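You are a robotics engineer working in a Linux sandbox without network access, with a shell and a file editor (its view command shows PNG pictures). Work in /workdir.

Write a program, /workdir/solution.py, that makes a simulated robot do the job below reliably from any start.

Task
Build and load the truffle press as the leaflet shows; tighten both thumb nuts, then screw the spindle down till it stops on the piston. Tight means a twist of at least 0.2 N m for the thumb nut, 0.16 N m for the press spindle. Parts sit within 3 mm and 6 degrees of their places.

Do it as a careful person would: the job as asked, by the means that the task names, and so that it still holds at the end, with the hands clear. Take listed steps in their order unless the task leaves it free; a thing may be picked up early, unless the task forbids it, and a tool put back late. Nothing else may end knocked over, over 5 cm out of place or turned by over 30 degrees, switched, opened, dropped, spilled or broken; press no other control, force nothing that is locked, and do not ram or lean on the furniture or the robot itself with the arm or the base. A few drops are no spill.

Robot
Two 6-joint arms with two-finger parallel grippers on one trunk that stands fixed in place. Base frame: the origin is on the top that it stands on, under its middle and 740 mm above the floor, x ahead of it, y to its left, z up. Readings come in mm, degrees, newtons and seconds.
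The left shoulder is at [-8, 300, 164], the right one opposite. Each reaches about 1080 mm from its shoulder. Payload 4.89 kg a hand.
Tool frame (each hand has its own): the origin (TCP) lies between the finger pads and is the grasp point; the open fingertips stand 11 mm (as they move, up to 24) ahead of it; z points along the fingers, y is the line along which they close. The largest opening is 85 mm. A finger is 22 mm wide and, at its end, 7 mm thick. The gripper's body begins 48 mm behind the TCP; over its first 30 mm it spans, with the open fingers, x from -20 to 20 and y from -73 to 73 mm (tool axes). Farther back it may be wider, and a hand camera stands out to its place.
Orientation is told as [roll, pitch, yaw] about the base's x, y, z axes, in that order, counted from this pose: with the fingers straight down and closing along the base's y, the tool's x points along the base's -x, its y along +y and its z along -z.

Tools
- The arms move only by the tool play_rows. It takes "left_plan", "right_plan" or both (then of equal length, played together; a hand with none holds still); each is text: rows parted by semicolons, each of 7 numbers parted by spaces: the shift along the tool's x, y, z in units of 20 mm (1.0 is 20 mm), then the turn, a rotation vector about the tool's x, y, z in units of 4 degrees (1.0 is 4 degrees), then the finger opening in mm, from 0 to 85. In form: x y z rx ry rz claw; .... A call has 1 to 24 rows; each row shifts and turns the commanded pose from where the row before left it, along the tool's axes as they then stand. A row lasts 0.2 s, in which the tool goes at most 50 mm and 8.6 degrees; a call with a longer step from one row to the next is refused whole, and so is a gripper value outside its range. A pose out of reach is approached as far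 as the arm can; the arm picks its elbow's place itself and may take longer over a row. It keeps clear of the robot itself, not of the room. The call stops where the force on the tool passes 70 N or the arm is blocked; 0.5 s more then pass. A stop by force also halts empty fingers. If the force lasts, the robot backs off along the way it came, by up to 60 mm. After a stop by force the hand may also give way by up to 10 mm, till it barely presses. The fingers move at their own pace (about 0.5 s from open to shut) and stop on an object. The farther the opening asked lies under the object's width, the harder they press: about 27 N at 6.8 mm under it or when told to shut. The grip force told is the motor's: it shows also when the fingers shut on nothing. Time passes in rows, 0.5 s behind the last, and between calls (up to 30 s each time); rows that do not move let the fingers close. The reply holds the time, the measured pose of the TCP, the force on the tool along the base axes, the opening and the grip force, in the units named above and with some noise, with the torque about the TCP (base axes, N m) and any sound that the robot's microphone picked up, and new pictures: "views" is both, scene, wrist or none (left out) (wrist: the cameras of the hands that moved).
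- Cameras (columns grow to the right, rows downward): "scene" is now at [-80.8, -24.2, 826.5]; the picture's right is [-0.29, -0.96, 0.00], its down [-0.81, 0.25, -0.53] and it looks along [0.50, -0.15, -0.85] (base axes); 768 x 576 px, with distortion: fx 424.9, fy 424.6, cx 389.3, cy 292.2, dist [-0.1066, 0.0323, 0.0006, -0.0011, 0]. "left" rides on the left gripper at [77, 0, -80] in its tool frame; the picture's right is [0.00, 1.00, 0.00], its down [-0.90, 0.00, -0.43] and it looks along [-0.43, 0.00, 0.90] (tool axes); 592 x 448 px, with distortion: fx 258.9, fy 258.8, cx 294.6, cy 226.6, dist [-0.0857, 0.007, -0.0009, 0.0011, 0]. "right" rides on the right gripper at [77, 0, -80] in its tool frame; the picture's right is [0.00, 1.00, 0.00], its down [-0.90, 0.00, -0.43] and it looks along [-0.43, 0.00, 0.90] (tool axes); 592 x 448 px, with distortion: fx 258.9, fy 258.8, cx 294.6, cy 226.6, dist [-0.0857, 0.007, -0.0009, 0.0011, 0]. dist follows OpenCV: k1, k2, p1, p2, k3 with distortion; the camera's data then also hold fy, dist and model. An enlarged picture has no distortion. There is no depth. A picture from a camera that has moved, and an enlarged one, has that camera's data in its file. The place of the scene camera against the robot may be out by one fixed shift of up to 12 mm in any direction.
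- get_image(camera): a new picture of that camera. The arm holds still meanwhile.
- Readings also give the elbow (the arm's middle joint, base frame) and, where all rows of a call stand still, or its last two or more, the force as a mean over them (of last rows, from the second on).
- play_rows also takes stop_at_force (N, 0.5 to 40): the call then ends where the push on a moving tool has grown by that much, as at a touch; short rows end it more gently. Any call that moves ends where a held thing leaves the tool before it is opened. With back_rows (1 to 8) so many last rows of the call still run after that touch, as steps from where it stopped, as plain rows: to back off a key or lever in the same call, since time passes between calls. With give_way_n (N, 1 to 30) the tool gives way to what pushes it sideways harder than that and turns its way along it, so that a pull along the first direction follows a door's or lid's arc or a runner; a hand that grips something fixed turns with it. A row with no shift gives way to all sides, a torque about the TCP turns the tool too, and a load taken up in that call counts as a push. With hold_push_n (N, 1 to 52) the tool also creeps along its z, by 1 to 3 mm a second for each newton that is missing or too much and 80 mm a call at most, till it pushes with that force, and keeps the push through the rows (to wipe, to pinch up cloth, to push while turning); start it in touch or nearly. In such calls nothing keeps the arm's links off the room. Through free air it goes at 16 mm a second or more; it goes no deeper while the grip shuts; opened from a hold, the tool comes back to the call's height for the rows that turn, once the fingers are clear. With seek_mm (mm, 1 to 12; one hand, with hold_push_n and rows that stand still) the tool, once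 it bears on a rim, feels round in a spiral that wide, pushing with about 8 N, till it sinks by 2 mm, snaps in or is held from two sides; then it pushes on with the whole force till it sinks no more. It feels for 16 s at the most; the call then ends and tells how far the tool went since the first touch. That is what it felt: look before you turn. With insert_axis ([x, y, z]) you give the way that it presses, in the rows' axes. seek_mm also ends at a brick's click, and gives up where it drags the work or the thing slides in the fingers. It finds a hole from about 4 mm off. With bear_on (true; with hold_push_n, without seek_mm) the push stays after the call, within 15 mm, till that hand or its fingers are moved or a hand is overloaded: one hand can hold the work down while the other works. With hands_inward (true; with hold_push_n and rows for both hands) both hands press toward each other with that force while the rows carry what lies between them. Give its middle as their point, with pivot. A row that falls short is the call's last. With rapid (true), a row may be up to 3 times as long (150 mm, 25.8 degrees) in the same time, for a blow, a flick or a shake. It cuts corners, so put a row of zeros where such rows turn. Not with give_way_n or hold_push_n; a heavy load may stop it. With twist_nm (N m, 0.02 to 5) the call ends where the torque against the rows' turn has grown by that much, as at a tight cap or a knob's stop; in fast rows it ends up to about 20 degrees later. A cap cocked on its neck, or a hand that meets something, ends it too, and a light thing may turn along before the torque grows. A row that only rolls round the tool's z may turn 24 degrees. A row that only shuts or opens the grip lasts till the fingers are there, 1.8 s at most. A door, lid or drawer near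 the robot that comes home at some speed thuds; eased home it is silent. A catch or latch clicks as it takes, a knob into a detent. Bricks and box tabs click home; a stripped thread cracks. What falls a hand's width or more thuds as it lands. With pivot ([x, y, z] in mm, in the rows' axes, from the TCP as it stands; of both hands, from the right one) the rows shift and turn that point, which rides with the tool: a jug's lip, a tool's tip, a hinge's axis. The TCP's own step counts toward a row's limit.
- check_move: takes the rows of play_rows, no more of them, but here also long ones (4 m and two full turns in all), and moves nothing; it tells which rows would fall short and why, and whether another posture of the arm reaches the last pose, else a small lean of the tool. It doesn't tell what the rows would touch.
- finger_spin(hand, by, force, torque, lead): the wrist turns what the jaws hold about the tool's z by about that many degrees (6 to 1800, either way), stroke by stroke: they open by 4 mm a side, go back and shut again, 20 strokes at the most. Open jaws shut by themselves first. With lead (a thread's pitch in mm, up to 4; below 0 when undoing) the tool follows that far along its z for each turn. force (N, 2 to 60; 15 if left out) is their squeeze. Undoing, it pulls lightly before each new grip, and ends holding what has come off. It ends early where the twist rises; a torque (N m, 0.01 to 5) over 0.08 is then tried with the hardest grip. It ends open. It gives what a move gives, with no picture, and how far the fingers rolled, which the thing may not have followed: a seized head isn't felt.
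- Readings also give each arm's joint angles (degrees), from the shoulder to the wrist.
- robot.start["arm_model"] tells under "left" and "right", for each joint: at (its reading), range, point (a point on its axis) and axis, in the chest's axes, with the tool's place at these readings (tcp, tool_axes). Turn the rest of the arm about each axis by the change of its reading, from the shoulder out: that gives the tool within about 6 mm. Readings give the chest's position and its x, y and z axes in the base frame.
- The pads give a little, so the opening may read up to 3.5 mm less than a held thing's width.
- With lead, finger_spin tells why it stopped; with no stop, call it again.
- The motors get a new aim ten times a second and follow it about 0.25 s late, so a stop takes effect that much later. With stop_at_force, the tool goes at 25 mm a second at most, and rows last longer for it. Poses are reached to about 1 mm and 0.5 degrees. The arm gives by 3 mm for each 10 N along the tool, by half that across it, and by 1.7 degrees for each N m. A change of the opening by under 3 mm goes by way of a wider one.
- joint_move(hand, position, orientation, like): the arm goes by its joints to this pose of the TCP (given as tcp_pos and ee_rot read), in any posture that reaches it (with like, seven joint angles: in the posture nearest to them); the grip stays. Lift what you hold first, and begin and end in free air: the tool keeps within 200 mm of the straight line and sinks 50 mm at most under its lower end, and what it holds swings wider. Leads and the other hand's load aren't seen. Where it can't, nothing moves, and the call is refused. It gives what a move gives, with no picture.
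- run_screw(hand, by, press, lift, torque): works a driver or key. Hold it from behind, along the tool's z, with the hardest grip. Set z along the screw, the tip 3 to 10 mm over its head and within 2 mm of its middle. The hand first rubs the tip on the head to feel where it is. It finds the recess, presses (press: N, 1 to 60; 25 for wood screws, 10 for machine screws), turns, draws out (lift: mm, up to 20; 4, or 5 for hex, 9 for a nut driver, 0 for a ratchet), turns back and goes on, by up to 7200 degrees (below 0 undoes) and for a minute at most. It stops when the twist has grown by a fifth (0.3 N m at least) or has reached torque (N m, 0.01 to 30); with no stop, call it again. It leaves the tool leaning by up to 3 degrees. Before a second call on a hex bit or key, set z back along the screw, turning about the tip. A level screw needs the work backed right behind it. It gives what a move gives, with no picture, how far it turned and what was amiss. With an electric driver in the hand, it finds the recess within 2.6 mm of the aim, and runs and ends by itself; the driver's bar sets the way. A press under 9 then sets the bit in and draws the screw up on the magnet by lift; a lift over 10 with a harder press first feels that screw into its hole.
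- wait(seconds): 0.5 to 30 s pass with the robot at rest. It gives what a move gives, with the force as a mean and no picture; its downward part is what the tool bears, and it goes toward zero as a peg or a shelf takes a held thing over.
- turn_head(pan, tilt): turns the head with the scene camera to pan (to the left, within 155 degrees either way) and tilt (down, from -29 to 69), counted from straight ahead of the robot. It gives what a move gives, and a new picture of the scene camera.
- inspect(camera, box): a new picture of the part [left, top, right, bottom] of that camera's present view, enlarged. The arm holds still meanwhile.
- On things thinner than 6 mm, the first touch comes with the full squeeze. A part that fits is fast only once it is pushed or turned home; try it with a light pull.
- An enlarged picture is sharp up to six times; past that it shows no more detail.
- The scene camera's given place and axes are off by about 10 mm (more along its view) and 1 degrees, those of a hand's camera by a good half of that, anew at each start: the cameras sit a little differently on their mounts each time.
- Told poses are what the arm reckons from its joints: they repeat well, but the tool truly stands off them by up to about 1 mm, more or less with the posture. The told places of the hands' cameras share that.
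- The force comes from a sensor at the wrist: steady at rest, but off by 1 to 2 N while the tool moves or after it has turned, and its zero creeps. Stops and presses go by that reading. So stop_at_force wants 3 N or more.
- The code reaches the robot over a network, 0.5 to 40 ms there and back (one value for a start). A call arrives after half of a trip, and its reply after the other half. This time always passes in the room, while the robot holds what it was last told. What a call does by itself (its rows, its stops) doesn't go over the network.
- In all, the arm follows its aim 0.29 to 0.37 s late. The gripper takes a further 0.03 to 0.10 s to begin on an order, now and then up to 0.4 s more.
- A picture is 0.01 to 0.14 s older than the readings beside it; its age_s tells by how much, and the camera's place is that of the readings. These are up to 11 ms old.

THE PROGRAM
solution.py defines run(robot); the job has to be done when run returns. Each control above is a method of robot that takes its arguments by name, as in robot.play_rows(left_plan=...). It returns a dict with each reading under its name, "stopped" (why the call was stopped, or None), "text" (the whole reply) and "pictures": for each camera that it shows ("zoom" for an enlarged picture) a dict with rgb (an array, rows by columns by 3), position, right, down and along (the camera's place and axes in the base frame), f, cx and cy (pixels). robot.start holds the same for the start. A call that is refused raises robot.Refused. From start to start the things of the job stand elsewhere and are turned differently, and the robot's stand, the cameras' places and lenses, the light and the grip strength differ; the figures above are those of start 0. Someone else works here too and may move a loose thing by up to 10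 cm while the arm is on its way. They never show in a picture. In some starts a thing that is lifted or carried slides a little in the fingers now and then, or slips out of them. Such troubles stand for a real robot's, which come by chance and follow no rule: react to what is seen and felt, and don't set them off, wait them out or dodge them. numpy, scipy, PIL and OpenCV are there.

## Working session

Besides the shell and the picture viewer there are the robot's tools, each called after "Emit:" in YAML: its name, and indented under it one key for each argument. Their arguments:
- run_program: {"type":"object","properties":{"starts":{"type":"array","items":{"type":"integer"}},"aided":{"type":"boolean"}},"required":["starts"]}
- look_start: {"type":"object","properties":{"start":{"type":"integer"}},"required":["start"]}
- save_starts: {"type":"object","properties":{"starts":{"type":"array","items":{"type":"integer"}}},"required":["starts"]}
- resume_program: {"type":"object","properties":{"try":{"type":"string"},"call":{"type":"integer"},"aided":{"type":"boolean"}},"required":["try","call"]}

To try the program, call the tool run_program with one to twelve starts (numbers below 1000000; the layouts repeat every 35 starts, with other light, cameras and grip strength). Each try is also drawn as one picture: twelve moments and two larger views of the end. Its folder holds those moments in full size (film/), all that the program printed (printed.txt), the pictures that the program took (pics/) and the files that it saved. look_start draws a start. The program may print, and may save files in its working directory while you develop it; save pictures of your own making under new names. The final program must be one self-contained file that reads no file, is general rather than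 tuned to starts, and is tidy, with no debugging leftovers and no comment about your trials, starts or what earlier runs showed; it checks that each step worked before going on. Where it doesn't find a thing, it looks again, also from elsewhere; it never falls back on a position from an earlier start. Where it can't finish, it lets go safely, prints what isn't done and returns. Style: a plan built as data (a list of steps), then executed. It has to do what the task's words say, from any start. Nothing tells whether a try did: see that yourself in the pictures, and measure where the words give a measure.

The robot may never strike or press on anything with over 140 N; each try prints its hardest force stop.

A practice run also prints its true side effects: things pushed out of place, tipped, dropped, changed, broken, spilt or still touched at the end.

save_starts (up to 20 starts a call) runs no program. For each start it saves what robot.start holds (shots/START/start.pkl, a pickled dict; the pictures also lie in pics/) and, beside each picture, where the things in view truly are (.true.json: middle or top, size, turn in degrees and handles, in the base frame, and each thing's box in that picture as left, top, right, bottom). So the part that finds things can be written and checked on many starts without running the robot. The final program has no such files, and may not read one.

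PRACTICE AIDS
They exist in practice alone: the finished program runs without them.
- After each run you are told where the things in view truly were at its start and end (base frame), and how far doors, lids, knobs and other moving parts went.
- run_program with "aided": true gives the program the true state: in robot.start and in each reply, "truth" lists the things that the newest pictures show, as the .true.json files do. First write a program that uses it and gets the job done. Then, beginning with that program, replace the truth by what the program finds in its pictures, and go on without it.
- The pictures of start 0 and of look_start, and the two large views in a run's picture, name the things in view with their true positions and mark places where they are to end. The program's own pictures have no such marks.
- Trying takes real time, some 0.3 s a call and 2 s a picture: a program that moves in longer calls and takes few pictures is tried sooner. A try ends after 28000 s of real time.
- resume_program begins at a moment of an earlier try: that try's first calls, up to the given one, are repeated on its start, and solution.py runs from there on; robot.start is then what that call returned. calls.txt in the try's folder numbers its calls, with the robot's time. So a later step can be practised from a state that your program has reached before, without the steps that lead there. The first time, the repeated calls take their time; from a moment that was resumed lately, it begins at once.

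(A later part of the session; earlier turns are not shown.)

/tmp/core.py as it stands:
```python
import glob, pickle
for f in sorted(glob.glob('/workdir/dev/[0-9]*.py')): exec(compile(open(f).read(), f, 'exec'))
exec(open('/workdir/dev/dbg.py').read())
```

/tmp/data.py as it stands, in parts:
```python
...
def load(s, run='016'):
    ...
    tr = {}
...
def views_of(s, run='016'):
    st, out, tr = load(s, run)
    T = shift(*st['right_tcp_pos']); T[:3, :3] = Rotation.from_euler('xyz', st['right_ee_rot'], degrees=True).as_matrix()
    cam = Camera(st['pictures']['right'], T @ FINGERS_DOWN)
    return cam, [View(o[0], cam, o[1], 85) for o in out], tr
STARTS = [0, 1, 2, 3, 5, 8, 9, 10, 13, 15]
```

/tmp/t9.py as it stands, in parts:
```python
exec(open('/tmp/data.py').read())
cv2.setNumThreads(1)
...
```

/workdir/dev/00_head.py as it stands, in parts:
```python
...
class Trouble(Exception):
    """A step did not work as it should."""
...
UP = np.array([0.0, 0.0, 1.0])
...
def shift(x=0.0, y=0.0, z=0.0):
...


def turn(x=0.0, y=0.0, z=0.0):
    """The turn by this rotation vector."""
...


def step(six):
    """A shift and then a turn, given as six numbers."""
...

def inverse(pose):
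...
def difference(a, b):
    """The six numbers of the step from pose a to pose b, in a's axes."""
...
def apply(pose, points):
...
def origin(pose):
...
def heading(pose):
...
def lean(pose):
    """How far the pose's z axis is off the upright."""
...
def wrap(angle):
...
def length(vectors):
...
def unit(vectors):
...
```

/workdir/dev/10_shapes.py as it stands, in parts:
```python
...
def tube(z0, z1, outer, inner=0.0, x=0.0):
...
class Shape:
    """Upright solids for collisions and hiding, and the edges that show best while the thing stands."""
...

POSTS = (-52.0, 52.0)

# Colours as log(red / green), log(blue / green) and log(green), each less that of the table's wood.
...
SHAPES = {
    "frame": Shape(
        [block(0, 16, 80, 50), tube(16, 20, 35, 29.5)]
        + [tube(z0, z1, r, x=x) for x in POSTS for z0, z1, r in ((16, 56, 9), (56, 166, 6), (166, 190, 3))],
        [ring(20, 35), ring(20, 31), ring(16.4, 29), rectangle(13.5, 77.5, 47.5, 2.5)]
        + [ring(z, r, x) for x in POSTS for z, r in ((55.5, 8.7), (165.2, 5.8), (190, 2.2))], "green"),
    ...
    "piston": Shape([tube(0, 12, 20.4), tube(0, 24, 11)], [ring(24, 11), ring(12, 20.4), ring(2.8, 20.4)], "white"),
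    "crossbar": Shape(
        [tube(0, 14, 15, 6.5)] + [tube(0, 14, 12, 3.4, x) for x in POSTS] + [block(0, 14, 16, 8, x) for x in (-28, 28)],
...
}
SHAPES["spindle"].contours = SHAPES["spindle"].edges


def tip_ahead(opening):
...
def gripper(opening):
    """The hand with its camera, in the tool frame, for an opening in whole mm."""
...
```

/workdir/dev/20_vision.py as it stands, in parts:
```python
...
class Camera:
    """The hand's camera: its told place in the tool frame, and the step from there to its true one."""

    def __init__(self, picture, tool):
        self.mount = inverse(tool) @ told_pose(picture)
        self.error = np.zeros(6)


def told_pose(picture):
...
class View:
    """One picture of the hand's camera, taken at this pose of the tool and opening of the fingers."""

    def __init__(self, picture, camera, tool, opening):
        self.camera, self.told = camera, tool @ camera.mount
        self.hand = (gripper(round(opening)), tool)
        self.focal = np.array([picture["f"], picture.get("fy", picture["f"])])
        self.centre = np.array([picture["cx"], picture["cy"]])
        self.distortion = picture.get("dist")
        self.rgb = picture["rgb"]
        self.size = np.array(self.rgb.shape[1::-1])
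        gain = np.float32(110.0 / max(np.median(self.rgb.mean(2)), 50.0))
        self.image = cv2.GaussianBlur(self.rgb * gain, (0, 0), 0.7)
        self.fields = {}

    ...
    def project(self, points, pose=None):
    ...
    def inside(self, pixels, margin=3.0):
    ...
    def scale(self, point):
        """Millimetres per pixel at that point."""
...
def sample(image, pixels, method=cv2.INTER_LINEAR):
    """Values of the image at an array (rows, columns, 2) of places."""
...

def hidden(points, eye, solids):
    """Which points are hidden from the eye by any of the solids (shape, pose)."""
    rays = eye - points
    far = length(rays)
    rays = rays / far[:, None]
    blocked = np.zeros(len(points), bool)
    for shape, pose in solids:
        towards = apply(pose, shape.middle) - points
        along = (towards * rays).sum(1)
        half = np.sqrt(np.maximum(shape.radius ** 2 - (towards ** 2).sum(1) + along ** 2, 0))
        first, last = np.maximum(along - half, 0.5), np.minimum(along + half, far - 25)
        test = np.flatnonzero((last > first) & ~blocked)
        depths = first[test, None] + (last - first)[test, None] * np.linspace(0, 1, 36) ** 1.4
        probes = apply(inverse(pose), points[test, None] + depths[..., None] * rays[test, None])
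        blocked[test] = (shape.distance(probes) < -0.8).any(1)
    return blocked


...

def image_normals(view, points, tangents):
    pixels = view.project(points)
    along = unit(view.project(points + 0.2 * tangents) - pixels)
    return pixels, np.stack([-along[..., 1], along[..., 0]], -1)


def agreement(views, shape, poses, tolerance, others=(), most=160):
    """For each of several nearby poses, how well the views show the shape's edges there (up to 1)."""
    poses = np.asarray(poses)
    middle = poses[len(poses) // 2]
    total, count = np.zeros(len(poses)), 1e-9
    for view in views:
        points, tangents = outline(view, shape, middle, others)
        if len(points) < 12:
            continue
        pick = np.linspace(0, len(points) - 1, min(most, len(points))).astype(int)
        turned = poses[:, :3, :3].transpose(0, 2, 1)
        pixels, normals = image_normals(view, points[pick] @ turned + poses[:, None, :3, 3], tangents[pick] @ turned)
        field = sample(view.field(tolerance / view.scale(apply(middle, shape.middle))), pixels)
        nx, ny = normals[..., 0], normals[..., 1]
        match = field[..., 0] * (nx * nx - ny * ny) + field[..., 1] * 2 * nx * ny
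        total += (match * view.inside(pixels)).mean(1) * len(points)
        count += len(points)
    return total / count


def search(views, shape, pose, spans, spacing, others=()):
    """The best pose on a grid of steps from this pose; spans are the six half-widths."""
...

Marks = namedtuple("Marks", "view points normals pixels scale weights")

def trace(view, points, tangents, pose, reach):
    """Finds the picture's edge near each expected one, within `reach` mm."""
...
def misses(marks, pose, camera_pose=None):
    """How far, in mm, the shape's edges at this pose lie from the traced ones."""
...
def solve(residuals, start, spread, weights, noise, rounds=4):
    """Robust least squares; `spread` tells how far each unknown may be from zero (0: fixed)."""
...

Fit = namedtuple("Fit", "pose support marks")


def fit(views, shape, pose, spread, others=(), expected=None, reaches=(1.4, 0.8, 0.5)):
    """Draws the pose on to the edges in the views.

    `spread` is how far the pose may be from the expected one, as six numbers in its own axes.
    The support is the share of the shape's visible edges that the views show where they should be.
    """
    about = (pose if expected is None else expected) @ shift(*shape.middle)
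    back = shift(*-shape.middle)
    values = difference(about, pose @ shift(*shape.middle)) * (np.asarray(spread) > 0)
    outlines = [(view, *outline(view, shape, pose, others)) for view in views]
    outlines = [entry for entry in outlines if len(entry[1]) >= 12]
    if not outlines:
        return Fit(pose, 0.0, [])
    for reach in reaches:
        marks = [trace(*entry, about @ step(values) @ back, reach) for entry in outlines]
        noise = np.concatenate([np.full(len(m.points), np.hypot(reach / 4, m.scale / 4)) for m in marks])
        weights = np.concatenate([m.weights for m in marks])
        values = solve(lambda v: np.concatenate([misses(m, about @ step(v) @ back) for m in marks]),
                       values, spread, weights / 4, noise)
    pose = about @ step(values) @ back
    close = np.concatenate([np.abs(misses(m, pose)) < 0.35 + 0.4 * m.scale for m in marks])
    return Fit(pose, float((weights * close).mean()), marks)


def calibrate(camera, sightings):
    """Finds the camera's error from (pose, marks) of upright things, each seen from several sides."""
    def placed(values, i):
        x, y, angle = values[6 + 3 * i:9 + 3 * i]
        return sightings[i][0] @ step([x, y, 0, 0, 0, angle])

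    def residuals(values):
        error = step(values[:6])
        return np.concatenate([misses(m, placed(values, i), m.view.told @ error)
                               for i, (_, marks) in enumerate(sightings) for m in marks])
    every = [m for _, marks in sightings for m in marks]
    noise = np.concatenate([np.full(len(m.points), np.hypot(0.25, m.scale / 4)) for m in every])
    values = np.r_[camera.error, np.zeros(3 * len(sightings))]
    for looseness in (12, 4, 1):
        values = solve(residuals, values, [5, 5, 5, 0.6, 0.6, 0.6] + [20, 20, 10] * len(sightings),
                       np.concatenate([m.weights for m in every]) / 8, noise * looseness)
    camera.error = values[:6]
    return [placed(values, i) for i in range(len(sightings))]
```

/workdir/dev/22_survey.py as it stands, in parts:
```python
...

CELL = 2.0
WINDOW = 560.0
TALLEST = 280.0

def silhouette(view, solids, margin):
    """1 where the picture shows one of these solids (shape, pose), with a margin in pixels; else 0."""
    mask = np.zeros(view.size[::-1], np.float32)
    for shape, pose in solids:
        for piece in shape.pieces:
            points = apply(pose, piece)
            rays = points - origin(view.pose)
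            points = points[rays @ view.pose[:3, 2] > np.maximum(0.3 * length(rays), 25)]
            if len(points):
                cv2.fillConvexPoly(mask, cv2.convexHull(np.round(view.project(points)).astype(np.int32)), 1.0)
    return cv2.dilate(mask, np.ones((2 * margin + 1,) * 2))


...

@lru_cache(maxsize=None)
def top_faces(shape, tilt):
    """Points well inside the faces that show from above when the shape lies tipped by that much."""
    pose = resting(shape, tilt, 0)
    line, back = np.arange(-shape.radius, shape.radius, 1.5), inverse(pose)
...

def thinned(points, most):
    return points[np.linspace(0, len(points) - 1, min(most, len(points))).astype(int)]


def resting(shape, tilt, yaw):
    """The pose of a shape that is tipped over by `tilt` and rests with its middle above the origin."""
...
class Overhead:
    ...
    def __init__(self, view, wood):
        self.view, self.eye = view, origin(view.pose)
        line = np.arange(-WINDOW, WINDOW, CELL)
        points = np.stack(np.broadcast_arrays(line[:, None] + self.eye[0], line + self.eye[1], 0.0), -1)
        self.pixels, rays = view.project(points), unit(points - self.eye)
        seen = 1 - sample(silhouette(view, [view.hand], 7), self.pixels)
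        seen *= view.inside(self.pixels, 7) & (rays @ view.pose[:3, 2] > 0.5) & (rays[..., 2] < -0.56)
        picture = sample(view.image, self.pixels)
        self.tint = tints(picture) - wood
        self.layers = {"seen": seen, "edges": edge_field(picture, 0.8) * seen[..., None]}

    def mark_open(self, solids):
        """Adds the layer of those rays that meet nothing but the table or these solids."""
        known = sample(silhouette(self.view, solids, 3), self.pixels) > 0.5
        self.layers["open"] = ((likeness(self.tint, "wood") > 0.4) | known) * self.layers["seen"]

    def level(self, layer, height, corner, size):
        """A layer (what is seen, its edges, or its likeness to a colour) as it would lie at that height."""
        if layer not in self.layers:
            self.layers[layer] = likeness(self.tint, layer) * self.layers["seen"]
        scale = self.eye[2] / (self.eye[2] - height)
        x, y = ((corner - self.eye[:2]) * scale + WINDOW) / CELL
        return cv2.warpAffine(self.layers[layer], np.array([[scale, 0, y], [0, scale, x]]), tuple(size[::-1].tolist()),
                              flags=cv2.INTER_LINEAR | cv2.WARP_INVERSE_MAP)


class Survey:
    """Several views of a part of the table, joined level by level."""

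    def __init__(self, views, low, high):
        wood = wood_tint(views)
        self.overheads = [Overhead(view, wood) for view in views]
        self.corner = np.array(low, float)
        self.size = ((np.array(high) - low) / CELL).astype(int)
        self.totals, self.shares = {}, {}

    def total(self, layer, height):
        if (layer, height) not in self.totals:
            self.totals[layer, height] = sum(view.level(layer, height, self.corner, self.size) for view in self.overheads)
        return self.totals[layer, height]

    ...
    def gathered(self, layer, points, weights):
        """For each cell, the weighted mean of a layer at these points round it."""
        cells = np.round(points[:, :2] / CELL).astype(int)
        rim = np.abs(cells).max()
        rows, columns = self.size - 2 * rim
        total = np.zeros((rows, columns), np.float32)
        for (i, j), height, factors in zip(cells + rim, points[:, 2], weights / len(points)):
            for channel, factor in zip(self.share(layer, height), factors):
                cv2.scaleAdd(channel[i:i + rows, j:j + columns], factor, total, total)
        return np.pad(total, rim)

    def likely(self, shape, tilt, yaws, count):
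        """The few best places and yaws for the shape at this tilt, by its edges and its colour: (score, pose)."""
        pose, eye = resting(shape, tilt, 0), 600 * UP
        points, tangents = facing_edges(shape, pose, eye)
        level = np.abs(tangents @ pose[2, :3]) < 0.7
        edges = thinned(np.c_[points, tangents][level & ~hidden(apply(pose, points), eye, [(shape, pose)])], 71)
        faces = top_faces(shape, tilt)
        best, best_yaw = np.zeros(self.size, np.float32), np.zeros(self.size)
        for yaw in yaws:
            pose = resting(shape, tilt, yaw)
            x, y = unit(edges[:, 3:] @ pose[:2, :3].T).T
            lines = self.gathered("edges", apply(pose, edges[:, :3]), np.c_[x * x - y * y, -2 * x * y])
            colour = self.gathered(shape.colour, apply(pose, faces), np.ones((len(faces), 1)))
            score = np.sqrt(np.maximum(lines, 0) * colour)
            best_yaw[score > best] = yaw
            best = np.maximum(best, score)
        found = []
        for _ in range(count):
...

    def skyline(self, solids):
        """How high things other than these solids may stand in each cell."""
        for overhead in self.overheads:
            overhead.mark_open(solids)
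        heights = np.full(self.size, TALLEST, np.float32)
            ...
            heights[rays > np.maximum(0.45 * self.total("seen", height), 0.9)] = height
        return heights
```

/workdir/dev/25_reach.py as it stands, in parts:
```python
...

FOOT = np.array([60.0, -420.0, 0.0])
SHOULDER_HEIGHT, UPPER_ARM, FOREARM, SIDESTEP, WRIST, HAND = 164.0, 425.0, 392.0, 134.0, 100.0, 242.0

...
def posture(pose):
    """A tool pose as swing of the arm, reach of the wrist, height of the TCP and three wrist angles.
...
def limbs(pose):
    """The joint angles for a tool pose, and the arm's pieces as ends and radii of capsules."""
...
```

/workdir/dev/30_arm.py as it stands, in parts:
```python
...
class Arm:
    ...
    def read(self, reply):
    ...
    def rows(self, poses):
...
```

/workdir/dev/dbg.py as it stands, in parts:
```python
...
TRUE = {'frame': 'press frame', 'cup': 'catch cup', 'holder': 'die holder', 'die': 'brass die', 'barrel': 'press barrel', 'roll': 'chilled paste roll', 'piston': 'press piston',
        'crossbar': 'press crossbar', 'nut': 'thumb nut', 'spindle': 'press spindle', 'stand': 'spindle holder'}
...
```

```bash
cat > /tmp/t14.py <<'E'
exec(open('/tmp/core.py').read())
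import re
D = sum([pickle.load(open(f,'rb')) for f in sorted(glob.glob('/workdir/runs/017_start*/reach.pkl'))], [])
G = gripper(60); Gs = G.skin[G.skin[:,2] > -125][::3]
def ptdist(P, b):
    d=b[1]-b[0]; t = np.clip((P-b[0])@d/(d@d),0,1); return length(P-b[0]-t[:,None]*d).min()
n=0
for T,P,t in D:
    if 'short' not in t: continue
    bad = [int(x) for x in re.search(r'row ([\d, ]+) \(', t).group(1).split(',')]
    Q=P[min(bad)-1]; j,e=limbs(Q); g=apply(Q,Gs)
    if 180-j[2]>22 and ptdist(g,e[0])>100 and ptdist(g,e[1])>100 and ptdist(g,e[2])>95:
        n+=1
        if n<22: print(bad, len(P), np.round(posture(Q)), np.round(j), np.round(apply(turn(z=-j[0]), origin(Q)-FOOT)), t[t.index('short by'):][:36])
E
python3 /tmp/t14.py
```

```text
[10, 11, 12, 13] 13 [-66. 118. 250.  -2.  98.  76.] [-66. -58. 134.  78.  98.  76.] [127. 100. 250.] short by 9.0 mm and 6.0 degrees; ano
[9, 10, 11, 12, 13] 13 [-65. 126. 259.  -0.  90.  53.] [-65. -56. 131.  75.  90.  53.] [126. 134. 259.] short by 4.0 mm and 2.0 degrees; no 
[10, 11, 12, 13] 13 [ 85. 378. 250.  45. 105. -15.] [ 85. -10. 114.  60. 105. -15.] [215.  70. 250.] short by 12.0 mm and 4.0 degrees; no
[9, 10, 11, 12, 13] 13 [-74. 109. 259.  -0.  90.  44.] [-74. -59. 131.  72.  90.  44.] [109. 134. 259.] short by 20.0 mm and 13.0 degrees; n
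[9, 10, 11, 12, 13] 13 [-67. 115. 258.  14.  58.  57.] [-67. -58. 134.  62.  58.  57.] [ 65. 261. 258.] short by 5.0 mm and 7.0 degrees; no 
[10, 11, 12, 13] 13 [-70. 134. 250.  -2.  87. 121.] [-70. -55. 133.  80.  87. 121.] [142. 148. 250.] short by 7.0 mm and 7.0 degrees; ano
[9, 10, 11, 12] 12 [-68. 118. 250.  -0.  90.  -0.] [-68. -58. 133.  75.  90.  -0.] [118. 134. 250.] short by 10.0 mm and 4.0 degrees; no
[9, 10, 11, 12, 13] 13 [ 90. 417. 262.  49. 119. -17.] [ 90.  -3. 110.  58. 119. -17.] [258.  18. 262.] short by 29.0 mm and 13.0 degrees; n
[9, 10, 11] 11 [ -69.  122.  284.   -0.   90. -136.] [ -69.  -56.  128.   72.   90. -136.] [122. 134. 284.] short by 7.0 mm and 3.0 degrees; ano
[8, 9, 10] 10 [-66. 108. 250. -28.  80. -19.] [-66. -61. 145. 112.  80. -19.] [220. 178. 250.] short by 14.0 mm and 3.0 degrees; an
[10, 11, 12, 13] 13 [-67. 104. 250.  16.  59.  61.] [-67. -61. 135.  59.  59.  61.] [ 47. 258. 250.] short by 7.0 mm and 9.0 degrees; no 
[10, 11, 12, 13] 13 [ 93. 463. 250.  57. 110. -12.] [ 93.   5. 104.  52. 110. -12.] [272.  50. 250.] short by 42.0 mm and 15.0 degrees; n
[10, 11, 12, 13] 13 [-72. 121. 250.  -0.  90. 130.] [-72. -57. 133.  75.  90. 130.] [121. 134. 250.] short by 15.0 mm and 17.0 degrees; n
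[8, 9, 10, 11, 12, 13] 13 [-175.  122.  269.  -13.  135.  -84.] [-175.  -59.  145.   99.  135.  -84.] [161. -39. 269.] short by 20.0 mm and 4.0 degrees; no
[10, 11, 12, 13] 13 [ 84. 453. 250.  56. 118. -18.] [ 84.   4. 106.  54. 118. -18.] [276.  19. 250.] short by 6.0 mm and 2.0 degrees; no 
[10, 11, 12] 12 [ 85. 382. 250.  38. 126. -37.] [ 85.  -9. 117.  69. 126. -37.] [261.  -9. 250.] short by 15.0 mm and 8.0 degrees; no
[9, 10, 11, 12, 13] 13 [-65.  99. 261.  -0.  97.  75.] [-65. -61. 131.  71.  97.  75.] [101. 105. 261.] short by 10.0 mm and 7.0 degrees; no
[8, 9, 10, 11, 12] 12 [-63. 106. 259.  -1.  89. -36.] [-63. -60. 132.  73.  89. -36.] [111. 138. 259.] short by 4.0 mm and 1.0 degrees; no 
[10, 11, 12, 13] 13 [ 82. 389. 250.  44. 113. -22.] [ 82.  -8. 114.  62. 113. -22.] [234.  41. 250.] short by 3.0 mm and 1.0 degrees; no 
[10, 11, 12, 13] 13 [-66. 133. 250. -14.  75. 133.] [-66. -56. 139.  96.  75. 133.] [189. 199. 250.] short by 6.0 mm and 6.0 degrees; ano
[9, 10, 11, 12, 13] 13 [ 91. 436. 262.  46. 116. -17.] [ 91.  -2. 107.  59. 116. -17.] [280.  27. 262.] short by 31.0 mm and 12.0 degrees; n
```

```bash
cd /workdir
python3 - <<'E'
p='/workdir/dev/10_shapes.py'
s=open(p).read()
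s=s.replace('''POSTS = (-52.0, 52.0)
''','''class Thing:
    """A shape at a pose.  It is `seated` once it is part of the press."""

    def __init__(self, shape, pose, kind=None):
        self.shape, self.pose, self.kind, self.seated = shape, pose, kind, False

    @property
    def middle(self):
        return apply(self.pose, self.shape.middle)

    @property
    def skin(self):
        return apply(self.pose, self.shape.skin)

    def at(self, pose):
        return Thing(self.shape, pose, self.kind)

    def distance(self, points):
        return self.shape.distance(apply(inverse(self.pose), points))


POSTS = (-52.0, 52.0)
''')
s=s.replace('''SHAPES["spindle"].contours = SHAPES["spindle"].edges
''','''SHAPES["spindle"].contours = SHAPES["spindle"].edges
LONG = ("frame", "holder", "crossbar")
''')
s=s.replace('''@lru_cache(maxsize=None)
def gripper(opening):
    """The hand with its camera, in the tool frame, for an opening in whole mm."""
''','''def hand(tool, opening):
    return Thing(gripper(round(opening)), tool)


@lru_cache(maxsize=None)
def gripper(opening):
    """The hand with its camera, in the tool frame, for an opening in whole mm."""
''')
open(p,'w').write(s)

p='/workdir/dev/20_vision.py'
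s=open(p).read()
s=s.replace('''    """The hand's camera: its told place in the tool frame, and the step from there to its true one."""''','''    """A camera: its told place on what carries it, and the step from there to its true one."""''')
s=s.replace('''    def __init__(self, picture, tool):
        self.mount = inverse(tool) @ told_pose(picture)
        self.error = np.zeros(6)
''','''    def __init__(self, picture, carrier):
        self.mount = inverse(carrier) @ told_pose(picture)
        self.error, self.calibrated = np.zeros(6), False
''')
s=s.replace('''    """One picture of the hand's camera, taken at this pose of the tool and opening of the fingers."""

    def __init__(self, picture, camera, tool, opening):
        self.camera, self.told = camera, tool @ camera.mount
        self.hand = (gripper(round(opening)), tool)
''','''    """One picture, with the pose of what carried the camera and the robot's parts that are in the way."""

    def __init__(self, picture, camera, carrier, in_the_way=()):
        self.camera, self.told, self.in_the_way = camera, carrier @ camera.mount, list(in_the_way)
''')
old=s[s.index('def hidden('):s.index('def image_normals')]
new='''def hidden(points, eye, things):
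    """Which points are hidden from the eye by any of the things."""
    rays = eye - points
    far = length(rays)
    rays = rays / far[:, None]
    blocked = np.zeros(len(points), bool)
    for thing in things:
        towards = thing.middle - points
        along = (towards * rays).sum(1)
        half = np.sqrt(np.maximum(thing.shape.radius ** 2 - (towards ** 2).sum(1) + along ** 2, 0))
        first, last = np.maximum(along - half, 0.5), np.minimum(along + half, far - 25)
        test = np.flatnonzero((last > first) & ~blocked)
        depths = first[test, None] + (last - first)[test, None] * np.linspace(0, 1, 36) ** 1.4
        blocked[test] = (thing.distance(points[test, None] + depths[..., None] * rays[test, None]) < -0.8).any(1)
    return blocked


def facing_edges(thing, eye):
    """Points and tangents, in the thing's own frame, of its edges and outlines as seen from the eye."""
    shape, eye = thing.shape, apply(inverse(thing.pose), eye)
    edges = shape.edges if lean(thing.pose) < 20 else shape.contours
    points, tangents, fillets = edges[:, :3], edges[:, 3:6], edges[:, 6]
    points = points + fillets[:, None] * unit(np.cross(tangents, eye - points))
    rays = unit(eye - points)
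    keep = (shape.distance(points) > -0.9) & (length(np.cross(tangents, rays)) > 0.25)
    keep &= (fillets == 0) | (shape.distance(points - 6 * rays) > -0.8)
    return points[keep], tangents[keep]


def outline(view, thing, others=()):
    """Those of the thing's edges that lie in the picture and are hidden by nothing."""
    points, tangents = facing_edges(thing, origin(view.pose))
    placed = apply(thing.pose, points)
    keep = view.inside(view.project(placed))
    keep[keep] = ~hidden(placed[keep], origin(view.pose), [thing, *view.in_the_way, *others])
    return points[keep], tangents[keep]


'''
s=s.replace(old,new)
old=s[s.index('def agreement('):s.index('Marks = namedtuple')]
new='''def thinned(rows, most):
    return rows[np.linspace(0, len(rows) - 1, min(most, len(rows))).astype(int)]


def search(view, thing, spans, spacing, others=(), about=None):
    """The thing at that pose, on a grid round its present one, at which the view shows its edges best.

    The spans are the grid's six half-widths in the axes of `about` (by default its own, at its middle).
    """
    about = thing.pose @ shift(*thing.shape.middle) if about is None else about
    points, tangents = (thinned(rows, 120) for rows in outline(view, thing, others))
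    if len(points) < 12:
        return thing
    turn_spacing = np.degrees(spacing / length(apply(thing.pose, points) - origin(about)).max())
    grid = np.array(list(itertools.product(*(np.arange(-int(span / gap), int(span / gap) + 1) * gap
                                             for span, gap in zip(spans, [spacing] * 3 + [turn_spacing] * 3)))))
    steps = np.tile(np.eye(4), (len(grid), 1, 1))
    steps[:, :3, :3], steps[:, :3, 3] = Rotation.from_rotvec(grid[:, 3:], degrees=True).as_matrix(), grid[:, :3]
    poses = about @ steps @ inverse(about) @ thing.pose
    turned = poses[:, :3, :3].transpose(0, 2, 1)
    pixels, normals = image_normals(view, points @ turned + poses[:, None, :3, 3], tangents @ turned)
    field = sample(view.field(0.6 * spacing / view.scale(thing.middle)), pixels)
    x, y = normals[..., 0], normals[..., 1]
    match = (field[..., 0] * (x * x - y * y) + field[..., 1] * 2 * x * y) * view.inside(pixels)
    return thing.at(poses[match.mean(1).argmax()])


'''
s=s.replace(old,new)
old=s[s.index('Fit = namedtuple'):s.index('def calibrate')]
new='''Fit = namedtuple("Fit", "pose support marks")


def fit(views, thing, spread, others=(), about=None, start=None, reaches=(1.4, 0.8, 0.5)):
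    """Draws the thing on to the edges in the views, beginning at the pose `start`.

    `spread` is how far it may be from its present pose, as six numbers in the axes of `about`.
    The support is the share of its visible edges that the views show where they should be.
    """
    about = thing.pose @ shift(*thing.shape.middle) if about is None else about
    start, own = thing.pose if start is None else start, inverse(about) @ thing.pose
    values = difference(about, start @ inverse(own)) * (np.asarray(spread) > 0)
    outlines = [(view, *outline(view, thing.at(start), others)) for view in views]
    outlines = [entry for entry in outlines if len(entry[1]) >= 12]
    if not outlines:
        return Fit(start, 0.0, [])
    for reach in reaches:
        marks = [trace(*entry, about @ step(values) @ own, reach) for entry in outlines]
        noise = np.concatenate([np.full(len(m.points), np.hypot(reach / 4, m.scale / 4)) for m in marks])
        weights = np.concatenate([m.weights for m in marks])
        values = solve(lambda v: np.concatenate([misses(m, about @ step(v) @ own) for m in marks]),
                       values, spread, weights / 4, noise)
    pose = about @ step(values) @ own
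    close = np.concatenate([np.abs(misses(m, pose)) < 0.35 + 0.4 * m.scale for m in marks])
    return Fit(pose, float((weights * close).mean()), marks)


def locate(view, thing, spans, spread, others=(), about=None):
    """Searches coarsely, then finely, then fits."""
    rough = search(view, thing, spans, 2.0, others, about)
    fine = search(view, rough, np.minimum(spans, (1.7, 1.7, 1.7, 4, 4, 2)), 0.8, others, about)
    return fit([view], thing, spread, others, about, fine.pose)


'''
s=s.replace(old,new)
s=s.replace('''    camera.error = values[:6]
''','''    camera.error, camera.calibrated = values[:6], True
''')
open(p,'w').write(s)

p='/workdir/dev/22_survey.py'
s=open(p).read()
s=s.replace('''def silhouette(view, solids, margin):
    """1 where the picture shows one of these solids (shape, pose), with a margin in pixels; else 0."""''','''def silhouette(view, things, margin):
    """1 where the picture shows one of these things, with a margin in pixels; else 0."""''')
s=s.replace('''    for shape, pose in solids:
        for piece in shape.pieces:
            points = apply(pose, piece)
''','''    for thing in things:
        for piece in thing.shape.pieces:
            points = apply(thing.pose, piece)
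''')
s=s.replace('''def thinned(points, most):
    return points[np.linspace(0, len(points) - 1, min(most, len(points))).astype(int)]


''','')
s=s.replace('silhouette(view, [view.hand], 7)','silhouette(view, view.in_the_way, 7)')
s=s.replace('''    def mark_open(self, solids):
        """Adds the layer of those rays that meet nothing but the table or these solids."""
        known = sample(silhouette(self.view, solids, 3), self.pixels) > 0.5''','''    def mark_open(self, things):
        """Adds the layer of those rays that meet nothing but the table or these things."""
        known = sample(silhouette(self.view, things, 3), self.pixels) > 0.5''')
s=s.replace('''    def level(self, layer, height, corner, size):''','''    def level(self, layer, height):''')
s=s.replace('((corner - self.eye[:2])','((CORNER - self.eye[:2])').replace('tuple(size[::-1].tolist())','CELLS[::-1]')
s=s.replace('''    """Several views of a part of the table, joined level by level."""

    def __init__(self, views, low, high):''','''    """Several views of the table, joined level by level."""

    def __init__(self, views):''')
s=s.replace('''        self.corner = np.array(low, float)
        self.size = ((np.array(high) - low) / CELL).astype(int)
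''','')
s=s.replace(', height, self.corner, self.size)',', height)').replace('self.size - 2 * rim','np.subtract(CELLS, 2 * rim)').replace('self.size','CELLS').replace('self.corner','CORNER')
s=s.replace('CELL = 2.0\n','CORNER, CELL, CELLS = np.array([-100.0, -840.0]), 2.0, (440, 560)\n')
old=s[s.index('    def likely'):s.index('        faces = top_faces')]
new='''    def likely(self, kind, tilt, count):
        """The few best poses for such a thing at this tilt, by its edges and its colour: (score, thing)."""
        shape, eye = SHAPES[kind], 600 * UP
        thing = Thing(shape, resting(shape, tilt, 0), kind)
        points, tangents = facing_edges(thing, eye)
        level = np.abs(tangents @ thing.pose[2, :3]) < 0.7
        edges = thinned(np.c_[points, tangents][level & ~hidden(apply(thing.pose, points), eye, [thing])], 71)
        yaws = range(0, 360, 6) if tilt % 180 else range(0, 180, 5) if kind in LONG else [0]
'''
s=s.replace(old,new)
s=s.replace("found.append((score, shift(*CORNER + CELL * np.array([i, j])) @ resting(shape, tilt, best_yaw[i, j])))","found.append((score, thing.at(shift(*CORNER + CELL * np.array([i, j])) @ resting(shape, tilt, best_yaw[i, j]))))")
s=s.replace('''    def skyline(self, solids):
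        """How high things other than these solids may stand in each cell."""''','''    def skyline(self, things):
        """How high things other than these may stand in each cell."""''').replace('overhead.mark_open(solids)','overhead.mark_open(things)')
s=s.replace('''        return heights
''','''        return cv2.dilate(cv2.medianBlur(heights, 3), np.ones((5, 5)))


''')
open(p,'w').write(s)
E
cat > dev/24_bench.py <<'E'
# ---------------------------------------------------------------- what is known of the table

# For each kind: how many there are, the least merit of a true find, and the tilts it can rest at, the usual one first.
KINDS = {
    "cup": (1, 0.22, (0, 90, 180)), "holder": (1, 0.25, (0, 180)), "die": (1, 0.16, (0, 180)),
    "barrel": (1, 0.21, (0, 90)), "roll": (1, 0.11, (0, 90)), "piston": (1, 0.26, (0, 90, 128, 180)),
    "crossbar": (1, 0.15, (0, 90)), "nut": (2, 0.15, (0, 90, 180)), "spindle": (1, 0.065, (77, 180)),
    "stand": (1, 0.2, (0,))}
ON_TABLE = (10, 10, 0, 0, 0, 10)


def freedom(thing):
    """How far, in its own axes, a thing that lies loose may be from a rough pose."""
    if 20 < lean(thing.pose) < 160:
        return 5, 1.5, 5, 3, 6, 0
    return (5, 5, 2, 6, 6, 0) if thing.kind == "roll" else (5, 5, 0, 0, 0, 5 * (thing.kind in LONG))


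def best_views(views, thing, count):
    return sorted(views, key=lambda view: -unit(thing.middle - origin(view.pose)) @ (view.pose[:3, 2] - UP))[:count]


def overlap(thing, others):
    return any(other.distance(thinned(thing.skin, 200)).min() < -3 for other in others
               if length(other.middle - thing.middle) < other.shape.radius + thing.shape.radius)


class Bench:
    """The job's things as last seen, and a skyline of everything else."""

    def __init__(self):
        self.things, self.heights = [], np.zeros(CELLS, np.float32)

    def find(self, kind, seated):
        return [thing for thing in self.things if thing.kind == kind and thing.seated == seated]

    def but(self, thing):
        return [other for other in self.things if other is not thing]

    @property
    def press(self):
        return [thing for thing in self.things if thing.seated]

    @property
    def frame(self):
        return self.find("frame", True)[0]

    def set_frame(self, pose):
        """Puts the frame at that pose, and all that is in it."""
        if not self.things:
            self.things = [Thing(SHAPES["frame"], pose, "frame")]
            self.things[0].seated = True
        if abs(wrap(heading(pose) - heading(self.frame.pose))) > 90:
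            pose = pose @ turn(z=180)
        change = pose @ inverse(self.frame.pose)
        for thing in self.press:
            thing.pose = change @ thing.pose

    def take_in(self, views):
        """Finds the frame and every loose thing anew."""
        camera = views[0].camera
        self.set_frame(Survey(views).likely("frame", 0, 1)[0][1].pose)
        self.things = self.press
        if not camera.calibrated:
            self.calibrate(views, 14)
        survey = Survey(views)
        self.set_frame(fit(best_views(views, self.frame, 5), self.frame, ON_TABLE, self.but(self.frame),
                           reaches=(4, 2, 1)).pose)
        self.gather(survey, views, lambda tilts: tilts[:1])
        self.gather(survey, views, lambda tilts: tilts[1:])
        self.calibrate(views, 0)
        self.heights = survey.skyline(self.things)

    def missing(self, kind):
        return KINDS[kind][0] - sum(thing.kind == kind for thing in self.things)

    def gather(self, survey, views, some):
        """Adds the things that are still missing, at some of their tilts, the surest finds first."""
        finds = []
        for kind, (_, least, tilts) in KINDS.items():
            for tilt in some(tilts) if self.missing(kind) else ():
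                for score, thing in survey.likely(kind, tilt, self.missing(kind) + 3):
                    if score > least and not overlap(thing, self.things + ROBOT_FEET):
                        found = fit(best_views(views, thing, 4), thing, freedom(thing), self.press, reaches=(3, 1.6, 1))
                        finds.append((score * found.support, thing.at(found.pose)))
        for merit, thing in sorted(finds, key=lambda entry: -entry[0]):
            if merit > KINDS[thing.kind][1] and self.missing(thing.kind) and not overlap(thing, self.things):
                self.things.append(thing)

    def calibrate(self, views, span):
        """Finds how the camera truly sits from the things that stand flat, each sought `span` mm round its place."""
        sightings = []
        for thing in self.things:
            if thing.kind == "frame" or not thing.seated and lean(thing.pose) < 0.1 and thing.kind != "roll":
                fits = [fit([view], thing, ON_TABLE, self.but(thing), reaches=(2, 1.2, 0.8),
                            start=search(view, thing, (span, span, 0, 0, 0, span / 3), 2.0).pose)
                        for view in best_views(views, thing, 8)]
                marks = [found.marks[0] for found in fits if found.support > 0.35]
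                if len(marks) > 1:
                    sightings.append((thing, marks))
        if not sightings:
            raise Trouble("the frame is not to be seen")
        poses = calibrate(views[0].camera, [(thing.pose, marks) for thing, marks in sightings])
        for (thing, _), pose in zip(sightings, poses):
            if thing.seated:
                self.set_frame(pose)
            else:
                thing.pose = pose

    def skyline(self, points):
        cells = np.round((points[:, :2] - CORNER) / CELL).astype(int)
        return self.heights[tuple(np.clip(cells, 0, np.subtract(CELLS, 1)).T)]


E
python3 - <<'E'
p='/workdir/dev/10_shapes.py'
s=open(p).read()
s=s.replace('''LONG = ("frame", "holder", "crossbar")
''','''LONG = ("frame", "holder", "crossbar")

FOOT = np.array([60.0, -420.0, 0.0])
ROBOT_FEET = [Thing(Shape([tube(-20, 160, radius)]), shift(*place)) for place, radius in ((FOOT, 75), ((0, 0, 0), 50))]
''')
open(p,'w').write(s)
p='/workdir/dev/25_reach.py'
s=open(p).read()
s=s.replace('FOOT = np.array([60.0, -420.0, 0.0])\n','')
open(p,'w').write(s)
p='/tmp/data.py'
s=open(p).read()
s=s.replace('View(o[0], cam, o[1], 85)','View(o[0], cam, o[1], [hand(o[1], 85)])')
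open(p,'w').write(s)
E
mv dev/30_arm.py dev/old_arm.py
cat > /tmp/t15.py <<'E'
exec(open('/tmp/data.py').read())
cv2.setNumThreads(1)
ref = pickle.load(open('/tmp/cal.pkl','rb'))
import sys
for s in STARTS[int(sys.argv[1])::2]:
    cam, views, tr = views_of(s)
    t0 = time.time()
    B = Bench(); B.take_in(views)
    o = ''
    for t in B.things:
        d = min([length(t.middle - q['centre']) for q in tr if q['name'] == TRUE[t.kind]] + [99]); o += f"{t.kind[:3]} {d:.1f}" + (f" t{lean(t.pose):.0f}" if lean(t.pose) > 1 else '') + ', '
    print(s, '%.0fs' % (time.time() - t0), cam.error - ref[s][0], len(B.things), o)
    pickle.dump(([(t.kind, t.pose, t.seated) for t in B.things], B.heights), open(f'/tmp/bench{s}.pkl', 'wb'))
E
python3 /tmp/t15.py 0 > /tmp/o0 2>&1 & python3 /tmp/t15.py 1 > /tmp/o1 2>&1; wait; cat /tmp/o0 /tmp/o1
```

```text
0 14s [-0.17 -0.21 -0.22 -0.03  0.02 -0.01] 12 fra 0.3, sta 0.2, hol 0.5, pis 0.4, bar 0.7, cup 0.3, cro 0.6, nut 0.5, rol 1.3 t1, nut 0.4, die 0.3, spi 1.7 t78, 
2 14s [-0.1  -0.37  0.08 -0.05  0.01 -0.02] 12 fra 0.9, hol 0.6, sta 0.8, pis 0.8, cro 0.7, die 1.1, cup 1.0, bar 1.3, nut 0.9, rol 1.9 t10, nut 0.9, spi 2.2 t79, 
5 15s [ 0.31 -0.75 -0.43 -0.11 -0.04 -0.05] 12 fra 0.6, hol 0.7, pis 0.7, sta 0.3, bar 0.7, cup 0.8, cro 0.0, nut 0.5, die 1.1, nut 0.5, rol 0.7 t1, spi 2.8 t80, 
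9 14s [-0.02 -0.16 -0.09 -0.02  0.01 -0.02] 12 fra 0.4, sta 0.3, pis 0.5, hol 0.1, cup 1.0, rol 1.7, bar 0.8, nut 0.8, nut 0.2, die 1.1, cro 0.8, spi 2.6 t79, 
13 13s [-0.38  0.11 -0.24  0.01  0.05 -0.02] 12 fra 0.2, sta 0.1, hol 0.6, pis 0.2, bar 0.4, cup 0.1, die 0.4, cro 0.2, rol 1.1 t1, nut 0.5, nut 0.4, spi 1.0 t77, 
1 13s [ 0.1  -0.   -0.16 -0.   -0.01 -0.  ] 12 fra 0.5, sta 0.3, pis 0.3, cup 0.3, bar 0.4, hol 0.5, die 0.3, nut 0.1, cro 0.4, rol 2.4 t1, nut 0.1, spi 3.3 t79, 
3 12s [ 0.05  0.02  0.05  0.   -0.   -0.  ] 12 fra 0.8, hol 0.6, pis 0.2, cup 0.6, sta 1.0, bar 0.9, rol 3.0, cro 0.1, die 0.9, nut 0.5, nut 1.1, spi 3.3 t79, 
8 16s [-0.27 -0.11 -0.2  -0.02  0.04  0.01] 12 fra 0.8, sta 0.8, hol 0.3, bar 0.4, pis 0.7, cup 0.4, die 0.7, cro 1.1, nut 1.4, nut 1.2, rol 0.4 t7, spi 2.0 t77, 
10 14s [ 0.45  0.06 -0.06  0.01 -0.06  0.03] 12 fra 0.3, pis 0.7, hol 0.7, cup 1.1, bar 0.3, die 0.9, cro 0.3, nut 0.5, sta 0.6, nut 0.4, rol 1.2 t1, spi 4.2 t77, 
15 13s [-0.02 -0.01 -0.17 -0.    0.   -0.  ] 12 fra 0.4, sta 0.2, hol 0.4, cup 0.3, bar 0.5, cro 0.7, pis 0.4, rol 1.2, nut 0.2, nut 0.6, die 0.4, spi 10.3 t75, 
```

```bash
cd /workdir; ls dev/[0-9]*; wc -l dev/[0-9]*; python3 -c "exec(open('/tmp/core.py').read()); print('ok', len(gripper(60).skin))"
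```

```text
dev/00_head.py
dev/10_shapes.py
dev/20_vision.py
dev/22_survey.py
dev/24_bench.py
dev/25_reach.py
  101 dev/00_head.py
  163 dev/10_shapes.py
  243 dev/20_vision.py
  159 dev/22_survey.py
  114 dev/24_bench.py
   66 dev/25_reach.py
  846 total
ok 3234
```

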